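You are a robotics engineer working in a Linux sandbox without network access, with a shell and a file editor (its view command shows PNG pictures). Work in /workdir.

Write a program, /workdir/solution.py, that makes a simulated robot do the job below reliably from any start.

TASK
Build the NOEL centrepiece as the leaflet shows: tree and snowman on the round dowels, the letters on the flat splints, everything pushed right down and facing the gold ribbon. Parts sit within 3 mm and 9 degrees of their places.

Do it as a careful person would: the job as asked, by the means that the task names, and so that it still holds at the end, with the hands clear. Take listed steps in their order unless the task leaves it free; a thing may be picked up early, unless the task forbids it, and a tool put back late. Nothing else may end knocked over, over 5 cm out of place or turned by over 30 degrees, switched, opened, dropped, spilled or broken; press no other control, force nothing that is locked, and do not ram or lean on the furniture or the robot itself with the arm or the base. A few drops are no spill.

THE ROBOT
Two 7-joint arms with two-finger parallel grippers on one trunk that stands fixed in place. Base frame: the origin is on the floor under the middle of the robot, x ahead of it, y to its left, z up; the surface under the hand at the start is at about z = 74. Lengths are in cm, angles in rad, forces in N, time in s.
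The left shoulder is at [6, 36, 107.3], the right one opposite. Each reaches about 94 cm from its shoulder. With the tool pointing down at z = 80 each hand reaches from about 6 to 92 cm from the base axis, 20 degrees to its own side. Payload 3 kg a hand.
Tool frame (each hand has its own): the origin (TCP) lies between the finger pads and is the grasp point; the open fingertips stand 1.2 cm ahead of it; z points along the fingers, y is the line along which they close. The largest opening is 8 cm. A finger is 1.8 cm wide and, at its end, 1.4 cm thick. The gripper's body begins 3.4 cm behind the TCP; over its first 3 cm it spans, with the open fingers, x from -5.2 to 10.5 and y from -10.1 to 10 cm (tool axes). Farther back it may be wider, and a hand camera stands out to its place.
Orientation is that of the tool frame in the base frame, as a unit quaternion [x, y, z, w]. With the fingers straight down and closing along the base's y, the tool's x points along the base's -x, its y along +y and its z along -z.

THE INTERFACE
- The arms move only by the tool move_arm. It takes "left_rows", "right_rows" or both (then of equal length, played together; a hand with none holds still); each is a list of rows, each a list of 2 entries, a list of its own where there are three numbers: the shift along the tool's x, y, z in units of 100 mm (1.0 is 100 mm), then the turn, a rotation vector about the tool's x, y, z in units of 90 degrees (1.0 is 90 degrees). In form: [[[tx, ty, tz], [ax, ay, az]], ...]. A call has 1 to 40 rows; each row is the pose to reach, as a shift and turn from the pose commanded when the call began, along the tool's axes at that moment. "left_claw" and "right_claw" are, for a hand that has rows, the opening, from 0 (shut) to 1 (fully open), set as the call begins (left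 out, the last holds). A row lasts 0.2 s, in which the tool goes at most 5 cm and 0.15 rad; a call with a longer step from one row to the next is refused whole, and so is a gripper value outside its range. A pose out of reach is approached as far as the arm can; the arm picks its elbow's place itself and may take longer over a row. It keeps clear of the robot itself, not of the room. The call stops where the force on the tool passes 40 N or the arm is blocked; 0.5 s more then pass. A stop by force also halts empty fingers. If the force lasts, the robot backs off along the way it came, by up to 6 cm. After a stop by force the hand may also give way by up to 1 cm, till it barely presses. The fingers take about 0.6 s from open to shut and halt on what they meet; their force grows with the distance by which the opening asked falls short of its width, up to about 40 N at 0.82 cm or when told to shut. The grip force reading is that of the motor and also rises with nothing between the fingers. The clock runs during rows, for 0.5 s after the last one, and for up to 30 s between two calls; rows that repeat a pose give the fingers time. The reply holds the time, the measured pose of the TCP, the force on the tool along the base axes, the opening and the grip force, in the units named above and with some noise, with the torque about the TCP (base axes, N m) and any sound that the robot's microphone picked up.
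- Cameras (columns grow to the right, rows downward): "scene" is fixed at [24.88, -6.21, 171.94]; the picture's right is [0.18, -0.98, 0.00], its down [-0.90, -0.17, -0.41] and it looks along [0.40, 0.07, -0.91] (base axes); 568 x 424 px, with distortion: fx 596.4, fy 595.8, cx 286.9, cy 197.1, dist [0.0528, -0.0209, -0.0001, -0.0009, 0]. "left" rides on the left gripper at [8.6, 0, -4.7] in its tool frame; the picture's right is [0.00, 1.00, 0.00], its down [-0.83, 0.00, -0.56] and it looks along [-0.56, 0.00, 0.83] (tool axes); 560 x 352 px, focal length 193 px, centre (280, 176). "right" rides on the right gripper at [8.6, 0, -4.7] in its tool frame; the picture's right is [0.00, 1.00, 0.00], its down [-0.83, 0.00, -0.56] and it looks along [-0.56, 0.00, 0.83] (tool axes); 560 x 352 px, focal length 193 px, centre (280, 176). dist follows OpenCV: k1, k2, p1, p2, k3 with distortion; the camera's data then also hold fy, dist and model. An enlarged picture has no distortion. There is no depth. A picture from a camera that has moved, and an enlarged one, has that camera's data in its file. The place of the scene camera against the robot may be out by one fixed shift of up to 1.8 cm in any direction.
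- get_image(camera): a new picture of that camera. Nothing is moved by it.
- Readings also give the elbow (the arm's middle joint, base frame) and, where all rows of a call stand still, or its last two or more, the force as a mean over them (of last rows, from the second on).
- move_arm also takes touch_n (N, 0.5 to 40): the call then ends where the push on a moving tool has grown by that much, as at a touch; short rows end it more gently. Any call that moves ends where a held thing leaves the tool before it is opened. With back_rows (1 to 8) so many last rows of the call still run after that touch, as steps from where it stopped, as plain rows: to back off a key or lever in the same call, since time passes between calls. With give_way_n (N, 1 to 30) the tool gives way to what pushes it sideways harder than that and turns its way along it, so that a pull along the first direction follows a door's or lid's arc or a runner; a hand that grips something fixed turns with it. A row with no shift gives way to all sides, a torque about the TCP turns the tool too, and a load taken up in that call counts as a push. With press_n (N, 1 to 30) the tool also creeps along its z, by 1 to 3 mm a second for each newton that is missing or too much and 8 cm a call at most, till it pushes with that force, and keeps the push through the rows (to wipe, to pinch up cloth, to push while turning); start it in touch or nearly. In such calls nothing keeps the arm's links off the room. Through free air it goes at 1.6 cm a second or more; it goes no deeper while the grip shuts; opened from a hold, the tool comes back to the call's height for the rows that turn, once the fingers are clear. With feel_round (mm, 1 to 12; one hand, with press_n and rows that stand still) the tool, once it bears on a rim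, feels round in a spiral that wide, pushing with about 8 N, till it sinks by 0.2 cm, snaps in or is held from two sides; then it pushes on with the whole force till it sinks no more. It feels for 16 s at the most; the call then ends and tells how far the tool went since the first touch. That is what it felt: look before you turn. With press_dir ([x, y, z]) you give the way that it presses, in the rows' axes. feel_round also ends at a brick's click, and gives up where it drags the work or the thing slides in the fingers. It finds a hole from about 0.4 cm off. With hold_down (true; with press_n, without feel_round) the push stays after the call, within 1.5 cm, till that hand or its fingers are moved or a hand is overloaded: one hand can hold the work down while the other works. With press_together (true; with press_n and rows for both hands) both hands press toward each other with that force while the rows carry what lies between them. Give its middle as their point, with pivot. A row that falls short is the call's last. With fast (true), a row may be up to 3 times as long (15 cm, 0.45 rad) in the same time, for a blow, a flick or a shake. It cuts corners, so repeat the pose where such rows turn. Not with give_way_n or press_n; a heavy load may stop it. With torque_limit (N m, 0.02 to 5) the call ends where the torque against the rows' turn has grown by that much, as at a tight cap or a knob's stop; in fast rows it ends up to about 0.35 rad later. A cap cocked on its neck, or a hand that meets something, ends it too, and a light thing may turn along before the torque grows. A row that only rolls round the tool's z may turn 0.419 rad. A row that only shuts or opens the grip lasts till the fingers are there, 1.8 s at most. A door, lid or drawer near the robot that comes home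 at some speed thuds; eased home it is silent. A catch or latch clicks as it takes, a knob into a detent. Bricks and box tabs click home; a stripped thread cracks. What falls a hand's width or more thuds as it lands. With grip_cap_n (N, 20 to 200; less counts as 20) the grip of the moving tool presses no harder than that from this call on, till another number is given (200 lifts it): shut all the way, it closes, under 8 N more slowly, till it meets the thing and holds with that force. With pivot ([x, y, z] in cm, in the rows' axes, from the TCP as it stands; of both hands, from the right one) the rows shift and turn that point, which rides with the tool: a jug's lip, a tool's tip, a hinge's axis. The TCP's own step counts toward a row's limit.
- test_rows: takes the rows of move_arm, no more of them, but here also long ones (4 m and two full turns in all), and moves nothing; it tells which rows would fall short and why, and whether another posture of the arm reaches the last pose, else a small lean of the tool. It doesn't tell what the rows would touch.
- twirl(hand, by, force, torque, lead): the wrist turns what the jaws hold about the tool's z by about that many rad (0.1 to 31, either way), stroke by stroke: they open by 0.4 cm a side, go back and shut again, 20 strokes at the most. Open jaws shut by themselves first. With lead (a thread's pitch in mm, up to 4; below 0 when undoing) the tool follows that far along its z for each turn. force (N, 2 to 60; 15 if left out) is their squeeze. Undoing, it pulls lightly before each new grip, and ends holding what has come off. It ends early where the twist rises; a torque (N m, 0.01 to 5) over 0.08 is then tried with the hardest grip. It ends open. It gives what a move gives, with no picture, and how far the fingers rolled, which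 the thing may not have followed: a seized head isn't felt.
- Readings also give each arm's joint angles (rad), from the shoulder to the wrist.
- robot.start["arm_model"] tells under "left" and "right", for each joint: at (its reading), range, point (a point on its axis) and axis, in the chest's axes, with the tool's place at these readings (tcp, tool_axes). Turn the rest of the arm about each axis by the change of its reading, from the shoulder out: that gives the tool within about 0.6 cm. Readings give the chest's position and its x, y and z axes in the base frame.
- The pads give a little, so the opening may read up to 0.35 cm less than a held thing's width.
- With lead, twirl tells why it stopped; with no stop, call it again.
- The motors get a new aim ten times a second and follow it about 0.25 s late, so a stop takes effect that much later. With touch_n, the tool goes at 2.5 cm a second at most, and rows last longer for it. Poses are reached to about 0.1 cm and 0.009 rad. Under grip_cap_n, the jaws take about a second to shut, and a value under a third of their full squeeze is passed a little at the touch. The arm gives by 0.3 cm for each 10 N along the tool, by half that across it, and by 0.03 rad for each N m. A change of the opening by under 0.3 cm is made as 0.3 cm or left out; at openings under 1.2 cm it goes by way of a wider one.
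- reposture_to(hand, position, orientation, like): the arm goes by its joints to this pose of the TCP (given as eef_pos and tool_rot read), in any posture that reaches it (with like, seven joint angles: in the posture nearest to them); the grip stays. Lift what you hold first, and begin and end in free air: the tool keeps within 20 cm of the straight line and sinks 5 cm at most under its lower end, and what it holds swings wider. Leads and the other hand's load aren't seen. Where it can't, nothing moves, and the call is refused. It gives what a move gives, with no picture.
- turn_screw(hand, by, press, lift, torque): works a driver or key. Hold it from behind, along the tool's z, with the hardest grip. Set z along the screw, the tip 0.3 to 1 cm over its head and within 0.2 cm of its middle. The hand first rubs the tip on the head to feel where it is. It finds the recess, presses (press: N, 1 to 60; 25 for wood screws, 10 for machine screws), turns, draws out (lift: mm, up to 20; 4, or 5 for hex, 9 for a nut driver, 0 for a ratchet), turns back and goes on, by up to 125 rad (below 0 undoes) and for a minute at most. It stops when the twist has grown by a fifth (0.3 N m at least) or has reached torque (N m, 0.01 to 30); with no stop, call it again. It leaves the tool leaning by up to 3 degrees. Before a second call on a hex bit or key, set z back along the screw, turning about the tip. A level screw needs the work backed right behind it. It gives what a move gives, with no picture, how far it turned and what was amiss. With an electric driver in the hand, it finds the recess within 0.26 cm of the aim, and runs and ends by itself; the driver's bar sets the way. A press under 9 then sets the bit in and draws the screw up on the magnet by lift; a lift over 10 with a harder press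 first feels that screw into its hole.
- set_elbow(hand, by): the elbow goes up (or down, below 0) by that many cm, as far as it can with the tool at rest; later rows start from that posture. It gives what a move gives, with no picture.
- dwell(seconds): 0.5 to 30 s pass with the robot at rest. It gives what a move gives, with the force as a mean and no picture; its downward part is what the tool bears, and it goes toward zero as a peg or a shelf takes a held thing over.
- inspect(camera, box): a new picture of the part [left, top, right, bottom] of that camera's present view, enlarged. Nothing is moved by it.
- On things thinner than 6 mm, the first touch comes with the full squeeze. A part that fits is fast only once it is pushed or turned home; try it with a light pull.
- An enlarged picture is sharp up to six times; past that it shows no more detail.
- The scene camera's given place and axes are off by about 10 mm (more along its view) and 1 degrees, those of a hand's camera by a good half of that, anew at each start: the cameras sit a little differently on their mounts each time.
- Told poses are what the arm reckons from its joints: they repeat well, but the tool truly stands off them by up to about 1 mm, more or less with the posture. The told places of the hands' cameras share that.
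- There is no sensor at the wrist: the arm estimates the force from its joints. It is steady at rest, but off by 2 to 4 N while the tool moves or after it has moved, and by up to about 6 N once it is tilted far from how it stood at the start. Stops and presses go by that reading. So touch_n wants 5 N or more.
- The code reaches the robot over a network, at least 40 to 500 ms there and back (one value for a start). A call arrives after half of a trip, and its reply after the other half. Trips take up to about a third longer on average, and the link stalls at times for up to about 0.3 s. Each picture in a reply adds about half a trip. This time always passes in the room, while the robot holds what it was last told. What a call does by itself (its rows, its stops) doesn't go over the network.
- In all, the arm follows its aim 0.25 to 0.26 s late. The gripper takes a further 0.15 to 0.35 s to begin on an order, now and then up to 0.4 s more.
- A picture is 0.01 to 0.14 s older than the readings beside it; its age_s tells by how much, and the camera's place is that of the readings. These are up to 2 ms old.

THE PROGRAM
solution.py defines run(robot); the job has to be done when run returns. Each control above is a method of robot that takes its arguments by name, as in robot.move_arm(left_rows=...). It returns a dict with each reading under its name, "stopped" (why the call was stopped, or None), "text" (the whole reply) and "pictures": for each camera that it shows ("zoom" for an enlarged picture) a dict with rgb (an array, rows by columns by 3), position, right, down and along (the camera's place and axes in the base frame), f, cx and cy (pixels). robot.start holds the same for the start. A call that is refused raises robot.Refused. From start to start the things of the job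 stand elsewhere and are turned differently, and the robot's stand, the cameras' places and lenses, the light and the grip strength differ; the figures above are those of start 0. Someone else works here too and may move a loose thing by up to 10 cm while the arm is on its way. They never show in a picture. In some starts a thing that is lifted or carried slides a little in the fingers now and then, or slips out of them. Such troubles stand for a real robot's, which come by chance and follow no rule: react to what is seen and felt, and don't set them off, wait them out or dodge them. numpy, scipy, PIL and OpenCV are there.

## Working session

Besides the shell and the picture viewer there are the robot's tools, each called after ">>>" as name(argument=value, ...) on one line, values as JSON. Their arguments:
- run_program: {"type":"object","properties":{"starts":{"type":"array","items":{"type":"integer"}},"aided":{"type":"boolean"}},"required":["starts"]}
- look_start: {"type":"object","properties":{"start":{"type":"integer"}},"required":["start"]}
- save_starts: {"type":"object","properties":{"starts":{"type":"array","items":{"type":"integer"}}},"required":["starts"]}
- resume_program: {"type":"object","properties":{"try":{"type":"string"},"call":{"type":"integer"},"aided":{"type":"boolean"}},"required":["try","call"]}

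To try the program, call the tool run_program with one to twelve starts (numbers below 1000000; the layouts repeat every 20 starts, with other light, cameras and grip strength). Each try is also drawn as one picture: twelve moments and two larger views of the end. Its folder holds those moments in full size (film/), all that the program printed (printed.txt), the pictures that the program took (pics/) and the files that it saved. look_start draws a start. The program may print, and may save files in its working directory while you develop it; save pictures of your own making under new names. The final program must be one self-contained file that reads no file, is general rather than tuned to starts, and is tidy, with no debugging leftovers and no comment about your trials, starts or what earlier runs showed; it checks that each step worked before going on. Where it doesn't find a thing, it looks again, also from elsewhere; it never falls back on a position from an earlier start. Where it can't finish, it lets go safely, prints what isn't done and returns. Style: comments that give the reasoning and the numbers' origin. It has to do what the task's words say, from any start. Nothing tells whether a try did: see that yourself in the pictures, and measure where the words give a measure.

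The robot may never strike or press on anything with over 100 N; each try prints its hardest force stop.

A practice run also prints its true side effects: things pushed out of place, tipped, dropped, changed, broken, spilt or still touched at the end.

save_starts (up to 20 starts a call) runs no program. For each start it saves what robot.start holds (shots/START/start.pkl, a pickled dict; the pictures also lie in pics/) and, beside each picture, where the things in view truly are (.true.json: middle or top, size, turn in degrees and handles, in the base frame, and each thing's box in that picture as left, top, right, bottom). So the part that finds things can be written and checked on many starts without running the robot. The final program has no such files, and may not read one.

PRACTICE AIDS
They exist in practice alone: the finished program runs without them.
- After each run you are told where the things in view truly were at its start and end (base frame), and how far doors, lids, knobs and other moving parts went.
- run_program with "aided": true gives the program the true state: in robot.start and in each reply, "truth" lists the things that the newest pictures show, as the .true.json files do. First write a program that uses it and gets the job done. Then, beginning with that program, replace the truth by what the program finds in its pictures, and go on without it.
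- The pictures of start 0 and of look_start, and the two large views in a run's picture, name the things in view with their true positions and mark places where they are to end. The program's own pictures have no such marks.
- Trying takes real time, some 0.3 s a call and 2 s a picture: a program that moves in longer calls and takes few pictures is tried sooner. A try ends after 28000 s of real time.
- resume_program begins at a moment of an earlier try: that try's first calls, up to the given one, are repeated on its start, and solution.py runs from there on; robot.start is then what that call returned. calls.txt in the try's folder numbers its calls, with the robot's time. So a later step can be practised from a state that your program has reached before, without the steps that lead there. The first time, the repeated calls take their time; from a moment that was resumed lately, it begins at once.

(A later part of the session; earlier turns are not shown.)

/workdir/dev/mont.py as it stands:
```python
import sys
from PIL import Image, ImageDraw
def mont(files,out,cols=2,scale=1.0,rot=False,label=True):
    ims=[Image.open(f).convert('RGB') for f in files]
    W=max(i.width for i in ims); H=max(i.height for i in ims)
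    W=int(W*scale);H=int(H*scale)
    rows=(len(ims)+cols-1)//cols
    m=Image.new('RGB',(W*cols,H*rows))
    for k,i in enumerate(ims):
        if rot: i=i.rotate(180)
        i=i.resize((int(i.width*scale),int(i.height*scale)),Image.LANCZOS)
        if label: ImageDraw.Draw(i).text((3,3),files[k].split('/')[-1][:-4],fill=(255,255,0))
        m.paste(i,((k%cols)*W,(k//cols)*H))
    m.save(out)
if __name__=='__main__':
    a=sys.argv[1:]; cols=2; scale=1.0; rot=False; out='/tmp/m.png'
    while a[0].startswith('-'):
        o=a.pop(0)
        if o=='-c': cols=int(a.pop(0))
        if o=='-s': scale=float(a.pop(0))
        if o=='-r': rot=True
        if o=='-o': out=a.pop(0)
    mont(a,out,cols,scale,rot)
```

```bash
cd /workdir; awk '/== BUILD 7/{p=1} p' runs/054_start96/log.txt | grep -v "refit\|   test" | cut -c1-215 | awk 'NR<150'
```

```text
 472   492 == BUILD 7 the body
 486   513   study the body (array([ 61.6, -15.2,  77.2]), 'up', array([0., 0., 1.]), 'yaw 157') [65] sc 0.83 seen 94 d [-0.03 -0.02  0.11] r [-0.   0.2  0.6] n1
 487   513 PICK the body right cost 1.21 w 5.0 open 6.4 at [-0.  -0.   2.2] from [ 61.6 -15.2  77.2] yaw 157 to [ 53.3 -12.2  77.6] yaw 0 lean [ 0. -0.] rise 3.14 q [ 0.91  0.52 -0.52  2.02  0.39  0.7   1.54]
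 496   529    STOP row 2 (right hand): the held thing left the tool [] [61.79, -15.29, 77.51] [2.7, -0.9, 1.2]
 502   536    close 4.00 True 4.11 3.7
 503   536    hand w 4.11 N 3.7 rel [-0.14  0.    0.06] [ 0.1  0.2 -0. ] [68] sc 0.63 seen 23 n 78 z 77.52 F [ 2.7 -0.9  1.6]
 509   543    STOP row 2 (right hand): the held thing left the tool [] [61.58, -15.18, 77.5] [0.5, -0.1, 1.0]
 517   552    close 4.15 True 4.18 3.2
 518   552    hand w 4.18 N 3.2 rel [ 0.01 -0.01  0.09] [ 0.1 -0.1  0.1] [70] sc 0.71 seen 23 n 78 z 77.58 F [ 0.5 -0.1  1.2]
 521   556    hand w 4.14 N 2.8 rel [-0.04 -0.    0.24] [-0. -1.  0.] [71] sc 0.87 seen 22 n 1 z 80.54 F [1.5 0.8 1.1]
 523   559    STOP row 10 (right hand): the held thing left the tool [] [59.07, -13.2, 91.11] [1.6, -0.3, 2.0]
 531   566    sight [-0.01  0.08  0.08] [72] sc 0.96 seen 24 d [-0.1   0.01  0.17] r [0.6 0.3 0.6] n1
 534   568    hand w 4.14 N 2.4 rel [-0.02 -0.    0.76] [ 0.  -0.3  0.1] [73] sc 0.84 seen 24 n 2 z 93.06 F [ 2.2 -1.8 -0.8]
 536   570    hand w 4.14 N 2.4 rel [-0.02 -0.    0.86] [-0.  -0.3  0.1] [74] sc 0.81 seen 25 n 1 z 90.99 F [ 2.1 -0.5  0.5]
 540   574    hand w 4.14 N 2.9 rel [-0.02 -0.    0.8 ] [-0.  -0.3  0.2] [75] sc 0.88 seen 24 n 3 z 89.38 F [ 0.6 -0.1  2.4]
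 540   574    sink 0.55 True foot [-0.04  0.1   0.09]
 541   576    STOP  ['heard: thud'] [53.37, -12.09, 89.27] [0.4, -0.5, 1.1]
 544   584    let go w 4.74 0.1 F [ 1.3 -1.5  1.7] foot [-0.06  0.05  2.32]
 571   613   examine the body (array([-0.03,  0.07,  0.12]), 'yaw -0.3 tilt 0.2') [76] sc 0.80 seen 68
 571   613 == BUILD 8 the head
 583   633   study the head (array([ 61.6, -38.3,  76.7]), 'up', array([0., 0., 1.]), 'yaw -158') [77] sc 0.83 seen 82 d [-0.   -0.    0.09] r [-0.2  0.4 -0.5] n1
 584   633 PICK the head right cost 1.00 w 3.9 open 5.3 at [-0.  -0.   1.8] from [ 61.6 -38.3  76.7] yaw 157 to [ 53.3 -12.2  82.1] yaw -45 lean [ 0. -0.] rise 0.00 q [ 0.54  0.43 -0.53  2.21  0.38  0.59  1.14]
 592   648    STOP row 2 (right hand): the held thing left the tool [] [61.29, -38.58, 76.9] [1.5, -0.4, 0.9]
 603   660    close 2.90 True 2.85 2.4
 604   660    hand w 2.85 N 2.4 rel [-0.1  -0.01 -0.06] [0.1 1.6 1.1] [80] sc 0.79 seen 16 n 1 z 76.96 F [ 2.  -0.7  1.7]
 607   663    hand w 2.85 N 2.4 rel [-0.12 -0.01 -0.06] [0.  1.5 1.2] [81] sc 0.95 seen 16 n 1 z 79.91 F [2.  0.3 0.6]
 616   674    sight [-0.01  0.05  0.12] [82] sc 0.97 seen 19 d [ 0.02 -0.02  0.04] r [ 0.1 -0.2  0.2] n1
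 619   675    hand w 2.85 N 2.7 rel [-0.15 -0.   -0.02] [-0.1  1.7  0.9] [83] sc 0.92 seen 16 n 1 z 92.42 F [ 1.5 -0.7 -0.6]
 621   677    hand w 2.85 N 2.3 rel [-0.15 -0.   -0.02] [-0.1  1.8  0.9] [84] sc 0.91 seen 16 n 1 z 89.78 F [ 2.4 -0.8  0.9]
 625   682    hand w 2.85 N 2.4 rel [-0.16  0.   -0.03] [0.  1.7 0.8] [85] sc 0.89 seen 16 n 3 z 88.11 F [1.2 0.7 2.5]
 625   682    sink 0.55 True foot [ 0.04 -0.    0.12]
 629   690    let go w 3.7 0.0 F [2.2 0.7 0.9] foot [ 0.   -0.03 -0.08]
 656   720   examine the head (array([-0.05,  0.02,  0.13]), 'yaw 0.8 tilt 0.2') [86] sc 0.87 seen 69
 656   720 == BUILD 9 the hat
 657   720 PICK the hat right cost 1.70 w 2.2 open 3.6 at [0.  0.  1.7] from [ 50.3 -39.7  75.8] yaw 177 to [ 53.3 -12.2  85.6] yaw 75 lean [ 0. -0.] rise 0.00 q [ 0.45  0.17  0.06  2.28 -0.01  0.7   1.92]
 667   741    close 0.00 True 1.37 19.1
 668   741    hand w 1.37 N 19.1 rel [-0.08 -0.01 -0.03] [-0.2 -1.2  0.1] [89] sc 0.89 seen 19 n 1 z 76.82 F [ 1.1 -0.6  0. ]
 671   744    hand w 1.37 N 18.4 rel [-0.09 -0.01 -0.02] [-0.3 -1.1  0.1] [90] sc 0.91 seen 19 n 1 z 79.75 F [ 0.9 -0.6  0.5]
 680   752    sight [-0.02  0.06  0.1 ] [91] sc 0.89 seen 6 d [-0.01  0.03 -0.02] r [ 0.2 -0.  -0.1] n1
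 683   753    hand w 1.37 N 18.7 rel [-0.09 -0.01 -0.02] [-0.4 -1.1  0.2] [92] sc 0.91 seen 19 n 1 z 92.33 F [ 1.4 -1.1  0.5]
 685   755    hand w 1.37 N 19.1 rel [-0.08 -0.01 -0.02] [-0.2 -0.9  0.2] [93] sc 0.91 seen 19 n 1 z 89.69 F [ 2.1 -0.2  0.5]
 689   760    hand w 1.37 N 19.1 rel [-0.07 -0.   -0.04] [-0.2 -0.4  0.2] [94] sc 0.94 seen 19 n 3 z 88.09 F [ 1.7 -0.4  5. ]
 689   760    sink 0.55 True foot [0.04 0.02 0.18]
 692   763    hand w 2.22 N 21.3 rel [-0.07 -0.    0.03] [-0.1 -1.   0.2] [95] sc 0.91 seen 20 n 3 z 87.53 F [ 1.9 -0.3  3.8]
 692   763    sink 0.8000000000000007 True foot [-0.01  0.07 -0.01]
 692   763    let go w 2.22 21.3 F [ 1.9 -0.3  3.8] foot [-0.01  0.07 -0.11]
 707   777   examine the hat (array([0.01, 0.02, 0.06]), 'yaw 117.7 tilt 0.5') [96] sc 0.91 seen 70
 707   777 == BUILD 10 the O's splint
 710   781 PICK the O's splint left cost 1.13 w 0.3 open 1.7 at [0. 0. 3.] from [44.3 19.  76.3] yaw -90 to [47.1 -2.4 75.5] yaw -90 lean [12.  0.] rise 0.35 q [ 0.01 -0.66 -0.38  2.26 -0.23  1.51 -0.28]
 720   794    close 0.00 True 0.22 33.0
 721   794    hand w 0.22 N 33.0 rel [-0.07  0.    0.03] [0. 0. 0.] [99] sc 0.95 seen 0 n 1 z 78.02 F [-0.7 -0.7 -0.5]
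 724   797    hand w 0.22 N 32.2 rel [-0.07  0.    0.03] [0. 0. 0.] [100] sc 0.97 seen 3 n 1 z 80.97 F [-0.6 -0.7 -2.3]
 733   803    sight [0.07 0.01 0.  ] 
 736   805    hand w 0.22 N 33.1 rel [-0.07  0.    0.03] [0. 0. 0.] [101] sc 0.93 seen 3 n 1 z 86.65 F [-0.8 -0.7 -0.1]
 738   808    hand w 0.22 N 33.1 rel [-0.07  0.    0.03] [0. 0. 0.] [102] sc 0.97 seen 3 n 1 z 82.18 F [-0.3 -1.2  0.4]
 742   812    hand w 0.22 N 32.8 rel [-0.07  0.    0.03] [0. 0. 0.] [103] sc 0.80 seen 2 n 1 z 80.53 F [-0.4 -1.1  2.8]
 742   812    sink 0.55 True foot [-0.06 -0.07  0.13]
 745   816    hand w 0.22 N 33.4 rel [-0.07  0.    0.03] [0. 0. 0.] [104] sc 0.91 seen 0 n 1 z 79.22 F [-0.8 -1.1  0.2]
 745   816    sink 0.8 True foot [-0.03 -0.06  0.07]
 745   816    let go w 0.22 33.4 F [-0.8 -1.1  0.2] foot [-0.03 -0.06  0.38]
 760   831   examine the O's splint (array([ 0.06,  0.01, -0.06]), 'yaw -0.3 tilt 0.8') [105] sc 0.91 seen 10
 760   831 == BUILD 11 the N's splint
 761   831 PICK the N's splint left cost 1.38 w 0.3 open 1.7 at [0. 0. 3.] from [44.3 21.6 76.3] yaw -90 to [47.1  5.7 75.5] yaw -90 lean [-24.  -0.] rise 0.48 q [ 0.9   0.27 -0.07  2.12  0.02  0.76  0.81]
 771   845    close 0.00 True 0.22 32.8
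 772   845    hand w 0.22 N 32.8 rel [-0.  0.  0.] [0. 0. 0.] [108] sc 0.00 seen 0 n 1 z 77.95 F [-1.9 -1.6  2.9]
 775   848    hand w 0.22 N 33.3 rel [-0.  0.  0.] [0. 0. 0.] [109] sc 0.95 seen 3 n 1 z 80.92 F [-0.5 -1.5  0. ]
 784   854    sight [ 0.09 -0.03  0.  ] 
 787   856    hand w 0.22 N 33.1 rel [-0.  0.  0.] [0. 0. 0.] [110] sc 0.95 seen 4 n 1 z 86.61 F [-1.2 -1.   2.3]
 789   858    hand w 0.22 N 32.8 rel [-0.  0.  0.] [0. 0. 0.] [111] sc 0.95 seen 3 n 1 z 82.07 F [-1.4 -1.5  2. ]
 793   863    hand w 0.22 N 33.1 rel [-0.  0.  0.] [0. 0. 0.] [112] sc 0.96 seen 3 n 1 z 80.46 F [-2.8 -0.6  6.2]
 793   863    sink 0.55 True foot [-0.05 -0.02  0.13]
 794   864    STOP row 4 (left hand): the force on the tool changed by as much as was asked [] [47.16, 5.88, 80.29] [-1.2, 0.7, 4.9]
 796   867    hand w 0.22 N 33.0 rel [-0.  0.  0.] [0. 0. 0.] [113] sc 0.00 seen 0 n 1 z 79.22 F [-0.8  0.9  3.6]
 796   867    sink 0.8 True foot [-0.01 -0.02 -0.03]
 796   867    let go w 0.22 33.0 F [-0.8  0.9  3.6] foot [-0.01 -0.02  0.44]
 813   888   examine the N's splint (array([ 0.1 , -0.02, -0.04]), 'yaw -0.5 tilt 0.2') [114] sc 0.92 seen 10
 813   888 == BUILD 12 the E's splint
 814   888 PICK the E's splint left cost 1.47 w 0.3 open 1.7 at [0. 0. 3.] from [44.3 24.2 76.3] yaw -90 to [47.2 -8.4 75.5] yaw -90 lean [-24.  -0.] rise 0.58 q [ 0.1   0.15  0.62  2.32 -0.14  0.7   0.82]
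 824   901    close 0.00 True 0.22 33.0
 825   901    hand w 0.22 N 33.0 rel [-0.08  0.   -0.01] [0. 0. 0.] [117] sc 0.00 seen 0 n 1 z 77.92 F [-1.9 -1.5  2.7]
 828   904    hand w 0.22 N 32.9 rel [-0.08  0.   -0.01] [0. 0. 0.] [118] sc 0.96 seen 3 n 1 z 80.93 F [-1.2 -0.9 -0.1]
 837   911    sight [ 0.19 -0.03  0.  ] 
 840   913    hand w 0.22 N 33.1 rel [-0.08  0.   -0.01] [0. 0. 0.] [119] sc 0.97 seen 3 n 1 z 84.86 F [-1.2 -1.4  2. ]
 842   915    hand w 0.22 N 33.1 rel [-0.08  0.   -0.01] [0. 0. 0.] [120] sc 0.93 seen 4 n 1 z 81.97 F [-0.6 -0.7  3.2]
 846   920    hand w 0.22 N 33.7 rel [-0.08  0.   -0.01] [0. 0. 0.] [121] sc 0.94 seen 3 n 1 z 80.40 F [-1.9  0.6  5.9]
 846   920    sink 0.55 True foot [0.08 0.09 0.12]
 849   922    hand w 0.22 N 33.2 rel [-0.08  0.   -0.01] [0. 0. 0.] [122] sc 0.00 seen 0 n 1 z 79.31 F [-2.7  2.6  3.7]
 849   922    sink 0.8 True foot [ 0.02  0.13 -0.03]
 849   922    let go w 0.22 33.2 F [-2.7  2.6  3.7] foot [0.02 0.13 0.57]
 864   939   examine the E's splint (array([ 0.12, -0.05, -0.03]), 'yaw 1.2 tilt 0.4') [123] sc 0.89 seen 10
 864   939 == BUILD 13 the L's splint
 865   939 PICK the L's splint left cost 2.25 w 0.8 open 2.2 at [0. 0. 3.] from [44.3 26.8 76.3] yaw -180 to [ 47.2 -14.1  75.5] yaw 0 lean [  0. -24.] rise 0.48 q [ 0.7   0.43  0.2   1.94 -0.12  0.79  0.97]
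 875   955    close 0.00 True 0.7 32.8
 876   955    hand w 0.7 N 32.8 rel [ 0. -0. -0.] [0. 0. 0.] [126] sc 0.95 seen 1 n 1 z 78.02 F [-0.7 -0.2  0. ]
 879   958    hand w 0.7 N 32.8 rel [ 0.03  0.03 -0.02] [ 0.1  1.2 -0.3] [127] sc 0.97 seen 5 n 1 z 81.00 F [-1.1 -0.5 -1.3]
 888   969    sight [ 0.14 -0.05  0.  ] 
 891   971    hand w 0.7 N 32.8 rel [ 0.03  0.03 -0.02] [0.1 1.2 0. ] [128] sc 0.98 seen 5 n 1 z 84.88 F [ 1.1 -1.1  0.9]
 893   973    hand w 0.7 N 33.3 rel [ 0.03  0.03 -0.02] [0.  1.1 0. ] [129] sc 0.99 seen 5 n 1 z 82.09 F [-0.4 -1.1  2.1]
 897   978    hand w 0.7 N 33.4 rel [ 0. -0. -0.] [0. 0. 0.] [130] sc 1.00 seen 3 n 1 z 80.29 F [-1.   0.   2.1]
 897   978    sink 0.55 True foot [ 0.08  0.01 -0.03]
 900   981    hand w 0.7 N 33.0 rel [ 0. -0. -0.] [0. 0. 0.] [131] sc 1.00 seen 1 n 1 z 79.28 F [-1.4 -0.3  2.3]
 900   981    sink 0.8 True foot [0.08 0.05 0.01]
 900   981    let go w 0.7 33.0 F [-1.4 -0.3  2.3] foot [0.08 0.05 0.51]
 915   994   examine the L's splint (array([ 0.14, -0.03, -0.07]), 'yaw -178.1 tilt 0.3') [132] sc 0.89 seen 10
 915   994 == BUILD 14 the N
 918  1001    untwist left [-0.12 -0.64 -0.29  2.26 -0.17  1.49 -0.34]
 919  1001 PICK the N right cost 1.65 w 2.0 open 3.4 at [0.  0.  5.6] from [ 55.1 -35.1  77.9] yaw -86 to [47.1  5.7 77.6] yaw 90 lean [-24.  -0.] rise 0.00 q [ 0.09 -0.68 -0.43  2.25 -0.26  1.52 -0.24]
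 939  1026    close 1.85 True 1.89 2.8
 940  1026    hand w 1.89 N 2.8 rel [ 0.06 -0.    0.06] [-0.1  0.3  0. ] [135] sc 0.97 seen 16 n 1 z 80.78 F [ 0.6 -0.1  1.4]
 943  1029    hand w 2.0 N 5.4 rel [ 0.05 -0.    0.11] [-0.2  0.1  0. ] [136] sc 0.97 seen 16 n 1 z 83.75 F [1.1 0.4 0.1]
 952  1041    sight [0.02 0.09 0.04] [137] sc 0.77 seen 7 d [-0.09  0.11  0.08] r [-0.   0.   0.2] n1
 955  1042    hand w 2.0 N 5.9 rel [ 0.04 -0.    0.12] [-0.  -0.2  0.1] [138] sc 0.98 seen 16 n 1 z 97.30 F [0.6 0.5 0.3]
 957  1048    hand w 2.0 N 5.8 rel [ 0.04 -0.01  0.12] [-0.  -0.1  0.1] [139] sc 0.96 seen 16 n 1 z 85.94 F [0.5 0.4 1.8]
 961  1052    hand w 2.0 N 5.6 rel [ 0.04 -0.01  0.12] [-0.1  0.   0. ] [140] sc 0.95 seen 16 n 3 z 84.10 F [ 1.2 -0.5  1.1]
 961  1052    sink 0.55 True foot [ 0.04 -0.02 -0.06]
 964  1055    hand w 2.0 N 5.6 rel [ 0.05 -0.    0.1 ] [-0.   0.   0.1] [141] sc 0.97 seen 16 n 3 z 83.59 F [ 0.7 -0.5  3.5]
 964  1055    sink 1.1 True foot [0.02 0.01 0.14]
 964  1055    let go w 2.0 5.6 F [ 0.7 -0.5  3.5] foot [0.02 0.01 0.04]
 979  1072   examine the N (array([0.05, 0.09, 0.06]), 'yaw -0.1 tilt 0.0') [142] sc 0.96 seen 117
 979  1072 == BUILD 15 the L
 981  1072 PICK the L right cost 1.67 w 2.0 open 3.4 at [0.  1.4 5.6] from [ 51.  -23.   77.9] yaw 36 to [ 54.8 -26.   74.8] yaw -45 lean [-8. -8.] rise 0.00 q [ 0.68  0.17  0.06  2.29 -0.02  0.67  0.77]
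 990  1084    STOP row 2 (right hand): the held thing left the tool [] [49.87, -23.89, 80.69] [2.3, 0.1, 1.0]
 999  1095    close 1.85 True 1.89 2.2
1000  1095    hand w 1.89 N 2.2 rel [-0.03  0.    0.01] [0. 0. 0.] [145] sc 0.99 seen 3 n 1 z 80.74 F [ 1.8 -0.3  1.3]
1003  1098    hand w 1.92 N 3.8 rel [-0.19  0.    0.05] [ 0.2  0.2 -0.1] [146] sc 0.96 seen 14 n 1 z 88.32 F [ 0.9 -0.2 -0.2]
1005  1102    STOP row 16 (right hand): the held thing left the tool [] [53.76, -24.94, 88.37] [-0.3, -0.3, 0.5]
1009  1105    hand w 1.85 N 0.9 rel [-0.1  -0.01  0.28] [0.1 1.  0.2] [147] sc 0.96 seen 15 n 1 z 82.16 F [1.  0.1 1.8]
1011  1108    let go w 1.92 3.9 F [ 2.  -1.6  3.7] foot [-0.01  0.05  0.17]
1029  1134   study the L (array([ 54.9, -26. ,  78. ]), 'up', array([0., 0., 1.]), 'yaw 45') [148] sc 0.94 seen 126 d [ 0.07 -0.01  0.09] r [-0.   0.  -0.1] n5
1030  1134 PICK the L right cost 1.38 w 1.6 open 3.0 at [0.  1.4 5.2] from [ 54.9 -26.   78. ] yaw 45 to [ 47.2 -14.1  77.6] yaw 0 lean [  0. -12.] rise 0.00 q [ 0.52  0.23 -0.25  2.4   0.1   0.52  1.58]
1038  1146    STOP row 2 (right hand): the held thing left the tool [] [54.04, -25.11, 80.34] [0.8, 0.4, 1.3]
1046  1155    close 1.45 True 1.48 1.7
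1047  1155    hand w 1.48 N 1.7 rel [-0.11  0.09  0.01] [ 0.   0.1 -0.1] [151] sc 0.95 seen 23 n 1 z 80.33 F [ 1.4 -0.6  0.1]
1050  1158    hand w 1.48 N 2.0 rel [-0.13  0.08  0.02] [-0.1  0.5 -0. ] [152] sc 0.96 seen 22 n 1 z 83.36 F [ 3.2 -0.6 -0.3]
1059  1164    sight [0.07 0.07 0.08] [153] sc 0.87 seen 10 d [-0.09  0.1   0.15] r [ 0.2  0.7 -0.3] n1
1062  1166    hand w 1.48 N 2.1 rel [-0.14  0.08  0.11] [0.1 0.8 0.1] [154] sc 0.94 seen 22 n 1 z 88.13 F [ 1.2 -1.4  0. ]
1064  1168    hand w 1.48 N 2.0 rel [-0.15  0.08  0.11] [0.2 0.8 0.2] [155] sc 0.95 seen 22 n 1 z 85.57 F [2.3 0.2 1.3]
1068  1172    hand w 1.48 N 1.4 rel [-0.12  0.09  0.01] [ 0.3  0.7 -0.1] [156] sc 0.95 seen 23 n 3 z 83.85 F [ 0.8 -0.2  2. ]
1068  1172    sink 0.55 True foot [-0.05 -0.02  0.14]
1071  1175    hand w 1.48 N 2.3 rel [-0.18  0.08 -0.15] [0.2 0.6 0.2] [157] sc 0.96 seen 22 n 3 z 83.16 F [0.3 0.  0. ]
1071  1175    sink 1.1 True foot [-0.03 -0.03  0.36]
1071  1175    let go w 1.48 2.3 F [0.3 0.  0. ] foot [-0.03 -0.03  0.26]
1086  1188   examine the L (array([0.12, 0.  , 0.02]), 'yaw 0.2 tilt 0.2') [158] sc 0.94 seen 86
1086  1188 == BUILD 16 the O
1087  1188 PICK the O right cost 0.93 w 2.0 open 3.4 at [ 0.  -0.8  5.6] from [ 46.2 -25.2  77.9] yaw 90 to [47.1 -2.4 77.6] yaw 90 lean [12.  0.] rise 0.00 q [ 0.06 -0.06  0.38  2.63  0.04  0.56  0.41]
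1095  1199    STOP row 2 (right hand): the held thing left the tool [] [46.26, -26.11, 80.73] [1.5, -1.3, 0.6]
1106  1212    close 1.85 True 2.0 6.4
1107  1212    hand w 2.0 N 6.4 rel [-0.04 -0.02  0.03] [ 0.1 -0.4  0.4] [161] sc 0.93 seen 15 n 1 z 80.78 F [ 1.3 -0.5  0.7]
1110  1215    hand w 2.0 N 6.4 rel [-0.04 -0.    0.01] [ 0.  -0.6  0.1] [162] sc 0.98 seen 15 n 1 z 83.75 F [ 1.2 -0.2  0.5]
```

View /workdir/runs/054_start96/film.png

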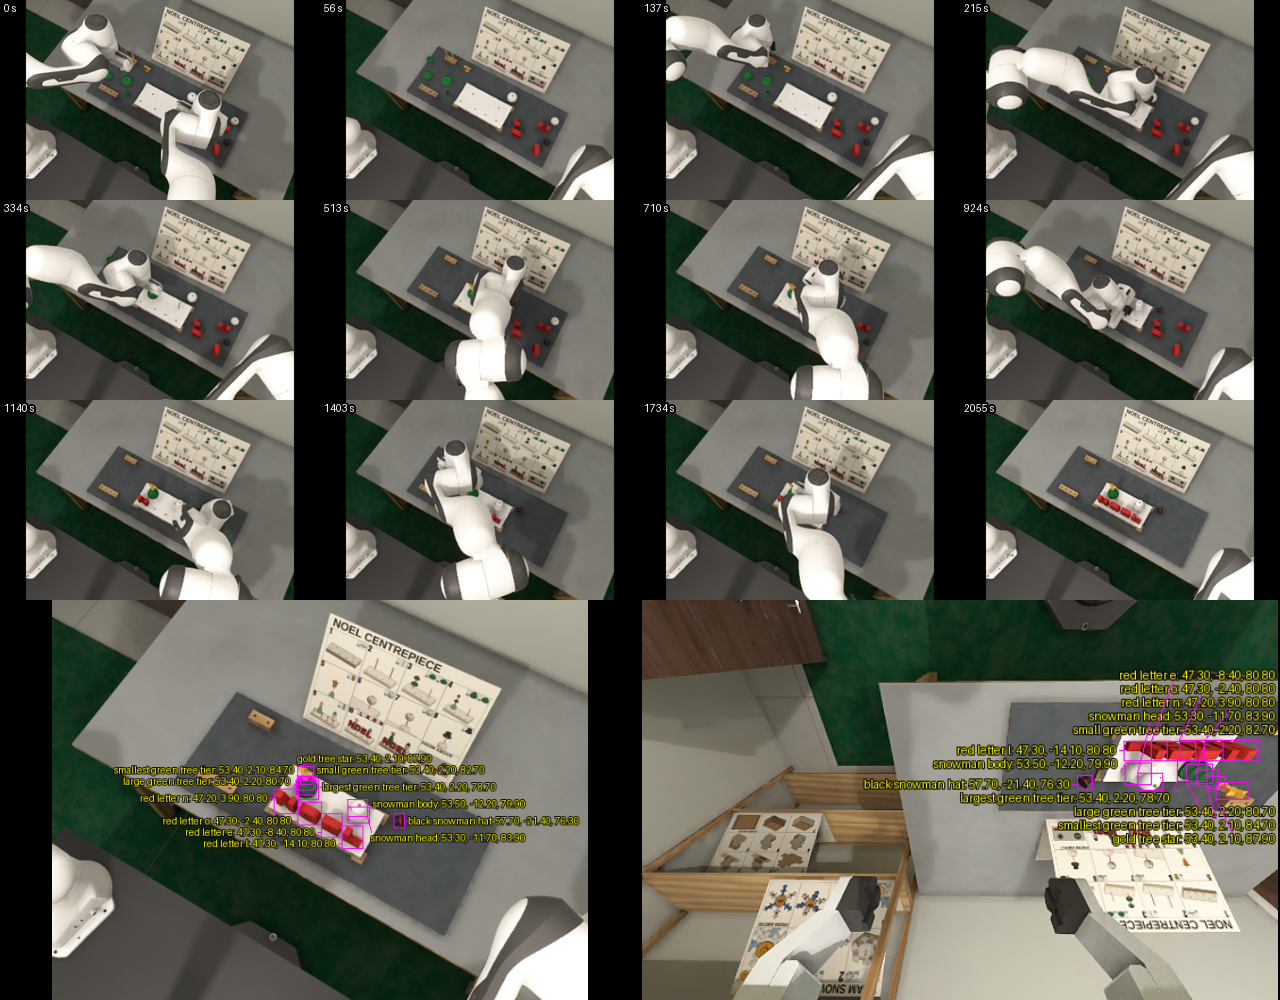

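```bash
cd /workdir; awk '/== BUILD 16/{p=1} p' runs/054_start96/log.txt | grep -v "refit" | cut -c1-215 | awk 'NR>5 && NR<75'; ls runs/054_start96/ov | sed -n '/^16[6-9]/p;/^17/p;/^18[0-3]/p' | grep jpg | tr '\n' ' '
```

```text
1110  1215    hand w 2.0 N 6.4 rel [-0.04 -0.    0.01] [ 0.  -0.6  0.1] [162] sc 0.98 seen 15 n 1 z 83.75 F [ 1.2 -0.2  0.5]
1119  1221    sight [0.01 0.07 0.06] [163] sc 0.89 seen 11 d [-0.06  0.04  0.11] r [-0.2 -0.3  0.2] n1
1122  1223    hand w 2.0 N 6.1 rel [-0.05 -0.    0.03] [ 0.  -0.5  0. ] [164] sc 0.99 seen 15 n 1 z 95.98 F [1.  0.2 0.1]
1124  1228    hand w 2.0 N 6.3 rel [-0.04 -0.    0.03] [ 0.1 -0.5  0. ] [165] sc 0.98 seen 15 n 1 z 85.87 F [2.5 0.6 0.4]
1128  1233    hand w 2.0 N 6.8 rel [-0.01  0.   -0.06] [ 0.  -0.1 -0.1] [166] sc 0.97 seen 15 n 3 z 84.08 F [0.9 0.6 0.1]
1128  1233    sink 0.55 True foot [-0.03 -0.04  0.04]
1131  1235    hand w 2.0 N 6.4 rel [-0.04 -0.    0.01] [ 0.  -0.3  0.1] [167] sc 0.98 seen 15 n 3 z 83.58 F [-0.7 -1.6  3.5]
1131  1235    sink 1.1 True foot [0.03 0.03 0.18]
1131  1235    let go w 2.0 6.4 F [-0.7 -1.6  3.5] foot [0.03 0.03 0.08]
1146  1251   examine the O (array([0.09, 0.13, 0.04]), 'yaw -0.3 tilt 0.1') [168] sc 0.95 seen 96
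1146  1251 == BUILD 17 the E
1147  1251    test right row 10: joint 5 at its end (1 is at the shoulder); short by 3.7 cm and 0.279 rad; another posture of the arm r
1149  1251 PICK the E right cost 0.51 w 2.0 open 3.4 at [0.  0.  5.6] from [ 43.7 -36.6  77.9] yaw 23 to [ 43.9 -37.   74.8] yaw -45 lean [ 0. -0.] rise 0.00 q [0.59 0.05 0.06 2.43 0.   0.67 0.65]
1157  1265    STOP row 2 (right hand): the held thing left the tool [] [43.84, -36.69, 80.81] [0.0, 0.2, 1.8]
1165  1274    close 1.85 True 1.85 4.2
1166  1274    hand w 1.85 N 4.2 rel [-0.03 -0.01  0.1 ] [0.1 0.1 0.1] [171] sc 0.98 seen 21 n 1 z 80.86 F [0.1 0.2 0.9]
1169  1277    hand w 1.85 N 3.8 rel [-0.02 -0.01  0.11] [0.2 0.1 0.2] [172] sc 0.99 seen 22 n 1 z 83.82 F [0.4 0.3 1.5]
1174  1282    hand w 1.81 N 2.7 rel [-0.13 -0.    0.15] [ 0.  -0.1  0.3] [173] sc 0.95 seen 22 n 1 z 82.28 F [0.8 0.6 0.5]
1176  1285    let go w 1.81 2.5 F [ 1.6 -1.3  3.1] foot [ 0.02 -0.04  0.04]
1194  1311   study the E (array([ 44., -37.,  78.]), 'up', array([0., 0., 1.]), 'yaw 45') [174] sc 0.94 seen 169 d [ 0.1  -0.06  0.09] r [-0.  -0.   0.5] n5
1195  1311 PICK the E right cost 0.89 w 2.0 open 3.4 at [0.  1.4 5.6] from [ 44. -37.  78.] yaw 135 to [47.2 -8.4 77.6] yaw 90 lean [ 0. -0.] rise 0.00 q [-0.03 -0.06  0.07  2.81  0.01  0.39  1.42]
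1203  1325    STOP row 1 (right hand): the held thing left the tool [] [43.08, -36.1, 80.85] [0.5, -0.2, 2.3]
1216  1340    close 1.85 True 2.0 6.8
1217  1340    hand w 2.0 N 6.8 rel [-0.04 -0.01  0.12] [0.1 0.1 0.1] [177] sc 0.97 seen 28 n 1 z 80.91 F [ 0.4 -0.4  1.7]
1220  1343    hand w 2.0 N 5.7 rel [-0.03 -0.01  0.17] [ 0.2 -0.1  0.2] [178] sc 0.93 seen 28 n 1 z 83.89 F [ 1.3 -1.2 -0.6]
1229  1349    sight [0.02 0.12 0.03] [179] sc 0.84 seen 9 d [-0.1   0.17  0.06] r [ 0.  -0.2  0.9] n1
1232  1351    hand w 2.0 N 5.6 rel [-0.09 -0.    0.3 ] [ 0.1 -0.9  0.1] [180] sc 0.95 seen 28 n 1 z 95.35 F [-0.2 -1.9  0.8]
1234  1355    hand w 2.0 N 6.1 rel [-0.08 -0.    0.29] [ 0.1 -0.6 -0. ] [181] sc 0.95 seen 21 n 1 z 86.12 F [ 1.2 -0.7  1. ]
1238  1360    hand w 2.0 N 5.6 rel [-0.06 -0.    0.29] [ 0.  -0.6 -0. ] [182] sc 0.95 seen 16 n 3 z 84.37 F [ 1.6 -0.2  0.7]
1238  1360    sink 0.55 True foot [ 0.05 -0.04  0.01]
1241  1363    hand w 1.92 N 3.7 rel [-0.03 -0.    0.23] [-0.  -0.6  0. ] [183] sc 0.97 seen 13 n 3 z 83.79 F [-0.8 -0.5  3.6]
1241  1363    sink 1.1 True foot [ 0.05 -0.06  0.16]
1241  1363    let go w 1.92 3.7 F [-0.8 -0.5  3.6] foot [ 0.05 -0.06  0.06]
1256  1378   examine the E (array([0.11, 0.12, 0.05]), 'yaw -0.0 tilt 0.1') [184] sc 0.97 seen 107
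1256  1378 == BUILD 2 the largest tier
1265  1384   examine the largest tier (array([0.01, 0.03, 0.12]), 'yaw 14.7 tilt 0.1') [185] sc 0.94 seen 42
1265  1384 == BUILD 3 the large tier
1274  1390   examine the large tier (array([0.03, 0.03, 0.14]), 'yaw -15.9 tilt 0.1') [186] sc 0.86 seen 39
1274  1390 == BUILD 4 the small tier
1283  1396   examine the small tier (array([0.02, 0.01, 0.16]), 'yaw 104.6 tilt 0.3') [187] sc 0.83 seen 33
1283  1396 == BUILD 5 the smallest tier
1292  1401   examine the smallest tier (array([0.04, 0.01, 0.15]), 'yaw -1.6 tilt 0.1') [188] sc 0.73 seen 20
1292  1401 == BUILD 6 the star
1301  1407   examine the star (array([-0.01, -0.03,  0.15]), 'yaw 0.2 tilt 0.0') [189] sc 0.82 seen 70
1301  1407 == BUILD 7 the body
1322  1429   examine the body (array([0.05, 0.05, 0.12]), 'yaw -90.2 tilt 1.5') [190] sc 0.82 seen 101
1346  1450 find: missing [] found [('the body', [53.4, -12.1, 79.9], 1)] cpu 1
1367  1474   examine the body (array([0.05, 0.05, 0.11]), 'yaw -89.1 tilt 1.5') [192] sc 0.84 seen 100
1391  1495 find: missing [] found [('the body', [53.4, -12.1, 79.9], 1)] cpu 1
1412  1520   examine the body (array([0.05, 0.05, 0.11]), 'yaw -90.5 tilt 1.8') [194] sc 0.82 seen 102
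1436  1541 find: missing [] found [('the body', [53.4, -12.1, 79.9], 1)] cpu 1
1457  1566   examine the body (array([0.06, 0.04, 0.11]), 'yaw -90.3 tilt 1.7') [196] sc 0.83 seen 101
1481  1587 find: missing [] found [('the body', [53.4, -12.1, 79.9], 0)] cpu 1
1504  1617   examine the body (array([0.04, 0.05, 0.13]), 'yaw -90.6 tilt 2.0') [198] sc 0.83 seen 102
1528  1638 find: missing [] found [('the body', [53.4, -12.1, 79.9], 1)] cpu 1
1551  1667   examine the body (array([0.04, 0.05, 0.11]), 'yaw -89.0 tilt 1.8') [200] sc 0.82 seen 100
1575  1688 find: missing [] found [('the body', [53.4, -12.1, 79.9], 2)] cpu 1
1598  1717   examine the body (array([0.04, 0.04, 0.12]), 'yaw -90.0 tilt 1.3') [202] sc 0.83 seen 102
1622  1738 find: missing [] found [('the body', [53.4, -12.1, 79.9], 1)] cpu 1
1643  1763   examine the body (array([0.04, 0.05, 0.12]), 'yaw -90.4 tilt 1.6') [204] sc 0.83 seen 102
1667  1784 find: missing [] found [('the body', [53.4, -12.1, 79.9], 2)] cpu 1
1688  1808   examine the body (array([0.05, 0.05, 0.11]), 'yaw -90.3 tilt 1.8') [206] sc 0.83 seen 102
1712  1829 find: missing [] found [('the body', [53.4, -12.1, 79.9], 0)] cpu 1
1735  1859   examine the body (array([0.04, 0.05, 0.11]), 'yaw -88.9 tilt 2.3') [208] sc 0.82 seen 101
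1759  1880 find: missing [] found [('the body', [53.4, -12.1, 79.9], 2)] cpu 1
1782  1908   examine the body (array([0.03, 0.05, 0.12]), 'yaw -90.0 tilt 1.3') [210] sc 0.84 seen 102
1806  1929 find: missing [] found [('the body', [53.4, -12.1, 79.9], 1)] cpu 1
1827  1954   examine the body (array([0.04, 0.05, 0.11]), 'yaw -90.1 tilt 1.5') [212] sc 0.82 seen 102
1851  1974 find: missing [] found [('the body', [53.4, -12.1, 79.9], 0)] cpu 1
166_hand_O.jpg 167_hand_O.jpg 168_exam_O.jpg 169_refit_E.jpg 170_refit_E.jpg 171_hand_E.jpg 172_hand_E.jpg 173_hand_E.jpg 174_study_E.jpg 175_refit_E.jpg 176_refit_E.jpg 177_hand_E.jpg 178_hand_E.jpg 179_peg_E_splint.jpg 180_hand_E.jpg 181_hand_E.jpg 182_hand_E.jpg 183_hand_E.jpg 
```

```bash
cd /workdir/runs/054_start96; ls film; ls pics | wc -l; ls pics | tail -5; cd ov; python3 /workdir/dev/mont.py -c 2 123_exam*.jpg 132_exam*.jpg 142_exam*.jpg 153_peg*.jpg 158_exam*.jpg 168_exam*.jpg 179_peg*.jpg 184_exam*.jpg
```

```text
00_0s.png
01_56s.png
02_137s.png
03_215s.png
04_334s.png
05_513s.png
06_710s.png
07_924s.png
08_1140s.png
09_1403s.png
10_1734s.png
11_2055s.png
1348
993_zoom.png
996_zoom.json
996_zoom.png
999_zoom.json
999_zoom.png
```

View /tmp/m.png

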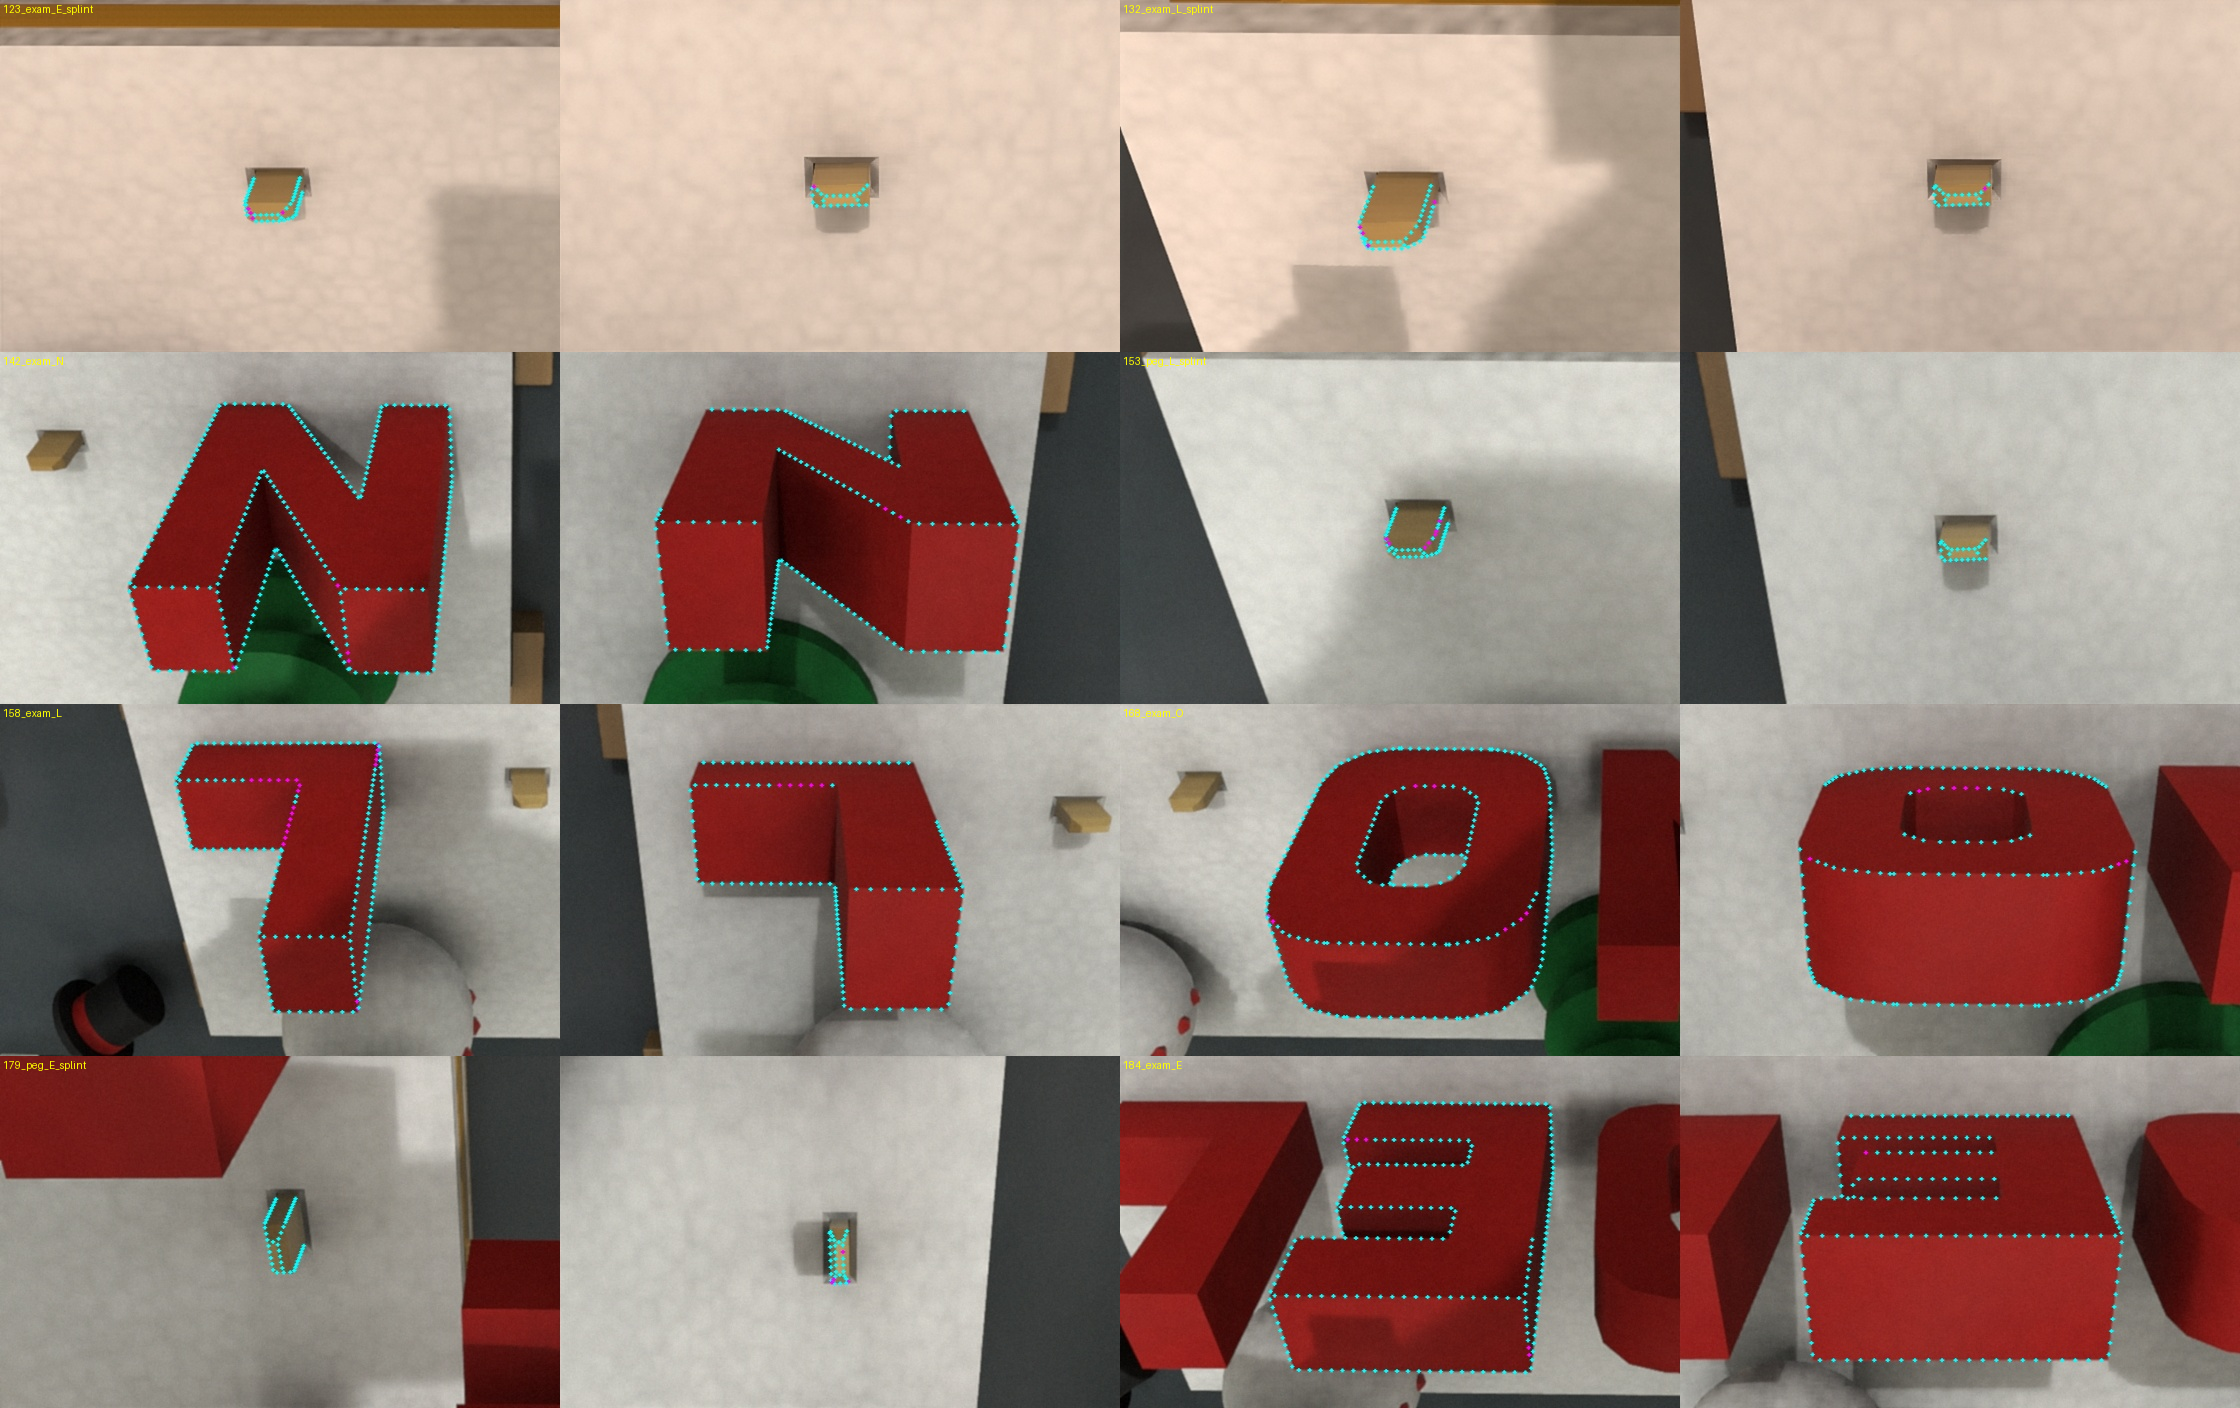

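```bash
cd /workdir/runs/054_start96; ls pics | grep -v zoom | grep png | sort -n | tr '\n' ' '; echo; sed -n '845,1075p' calls.txt | grep -v "dwell\|test_rows" | tr '\n' ';' | cut -c1-5000; python3 /workdir/dev/mont.py -c 2 film/07_924s.png film/08_1140s.png $(ls pics | grep -v zoom | grep png | sort -n | awk -F_ '$1>800 && $1<1100 {print "pics/"$0}')
```

```text
000_left.png 000_right.png 000_scene.png 003_left.png 004_right.png 121_left.png 177_left.png 233_left.png 293_left.png 352_left.png 411_left.png 462_left.png 530_right.png 631_right.png 706_right.png 760_left.png 813_left.png 867_left.png 919_left.png 974_right.png 1037_right.png 1088_right.png 1145_right.png 1208_right.png 1255_right.png 
845 919.5 s move_arm;846 919.5 s inspect;847 921.1 s move_arm;848 922.3 s move_arm;849 922.4 s inspect;850 924.4 s move_arm;853 928.1 s move_arm;854 929.5 s move_arm;855 931.3 s move_arm;857 935.5 s move_arm;858 935.6 s inspect;860 937.1 s move_arm;861 937.2 s inspect;863 938.7 s move_arm;864 938.8 s inspect;867 946.6 s move_arm;868 946.6 s get_image;869 946.8 s inspect;870 948.2 s move_arm;871 950.8 s move_arm;872 950.8 s inspect;873 952.6 s move_arm;876 954.8 s inspect;877 956.9 s move_arm;878 958.1 s move_arm;879 958.1 s inspect;881 965.7 s move_arm;882 965.7 s inspect;884 967.4 s move_arm;885 967.5 s inspect;887 969.0 s move_arm;888 969.1 s inspect;890 970.8 s move_arm;891 970.9 s inspect;892 972.9 s move_arm;893 972.9 s inspect;894 974.0 s move_arm;895 974.9 s move_arm;896 977.5 s move_arm;897 977.6 s inspect;898 979.4 s move_arm;899 980.6 s move_arm;900 980.6 s inspect;901 982.5 s move_arm;904 986.1 s move_arm;905 987.4 s move_arm;906 989.1 s move_arm;908 991.0 s move_arm;909 991.0 s inspect;911 992.8 s move_arm;912 992.8 s inspect;914 994.5 s move_arm;915 994.5 s inspect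;917 1000.1 s move_arm;918 1001.4 s reposture_to;921 1006.2 s move_arm;922 1006.3 s get_image;923 1006.4 s inspect;924 1007.7 s move_arm;925 1010.1 s move_arm;926 1010.1 s inspect;927 1012.1 s move_arm;931 1017.6 s move_arm;940 1026.1 s inspect;941 1028.2 s move_arm;942 1029.4 s move_arm;943 1029.4 s inspect;945 1037.0 s move_arm;946 1037.0 s inspect;948 1038.7 s move_arm;949 1038.8 s inspect;951 1040.7 s move_arm;952 1040.8 s inspect;954 1042.4 s move_arm;955 1042.4 s inspect;956 1047.8 s move_arm;957 1047.9 s inspect;958 1049.0 s move_arm;959 1049.9 s move_arm;960 1052.5 s move_arm;961 1052.6 s inspect;962 1054.0 s move_arm;963 1055.4 s move_arm;964 1055.5 s inspect;965 1057.3 s move_arm;968 1061.0 s move_arm;969 1062.4 s move_arm;970 1064.0 s move_arm;972 1068.3 s move_arm;973 1068.3 s inspect;975 1070.0 s move_arm;976 1070.1 s inspect;978 1071.6 s move_arm;979 1071.6 s inspect;983 1077.7 s move_arm;984 1077.8 s get_image;985 1077.9 s inspect;986 1079.2 s move_arm;987 1081.5 s move_arm;988 1081.6 s inspect;989 1082.6 s move_arm;990 1084.0 s move_arm;993 1088.3 s move_arm;1000 1094.7 s inspect;1001 1096.8 s move_arm;1002 1098.2 s move_arm;1003 1098.2 s inspect;1005 1102.3 s move_arm;1006 1103.1 s move_arm;1008 1104.6 s move_arm;1009 1104.6 s inspect;1010 1105.9 s move_arm;1011 1107.8 s move_arm;1012 1109.4 s move_arm;1015 1113.1 s move_arm;1016 1114.3 s move_arm;1017 1116.1 s move_arm;1019 1123.3 s move_arm;1020 1123.4 s inspect;1022 1126.9 s move_arm;1023 1127.0 s inspect;1025 1130.5 s move_arm;1026 1130.6 s inspect;1028 1133.9 s move_arm;1029 1134.0 s inspect;1032 1140.5 s move_arm;1033 1140.5 s get_image;1034 1140.7 s inspect;1035 1141.9 s move_arm;1036 1144.3 s move_arm;1037 1144.3 s inspect;1038 1145.8 s move_arm;1041 1149.3 s move_arm;1047 1154.6 s inspect;1048 1156.7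 s move_arm;1049 1157.9 s move_arm;1050 1157.9 s inspect;1052 1161.1 s move_arm;1053 1161.2 s inspect;1055 1162.7 s move_arm;1056 1162.7 s inspect;1058 1164.2 s move_arm;1059 1164.3 s inspect;1061 1165.9 s move_arm;1062 1166.0 s inspect;1063 1167.8 s move_arm;1064 1167.9 s inspect;1065 1168.9 s move_arm;1066 1169.9 s move_arm;1067 1172.5 s move_arm;1068 1172.5 s inspect;1069 1174.0 s move_arm;1070 1175.2 s move_arm;1071 1175.2 s inspect;1072 1177.1 s move_arm;1075 1180.8 s move_arm;
```

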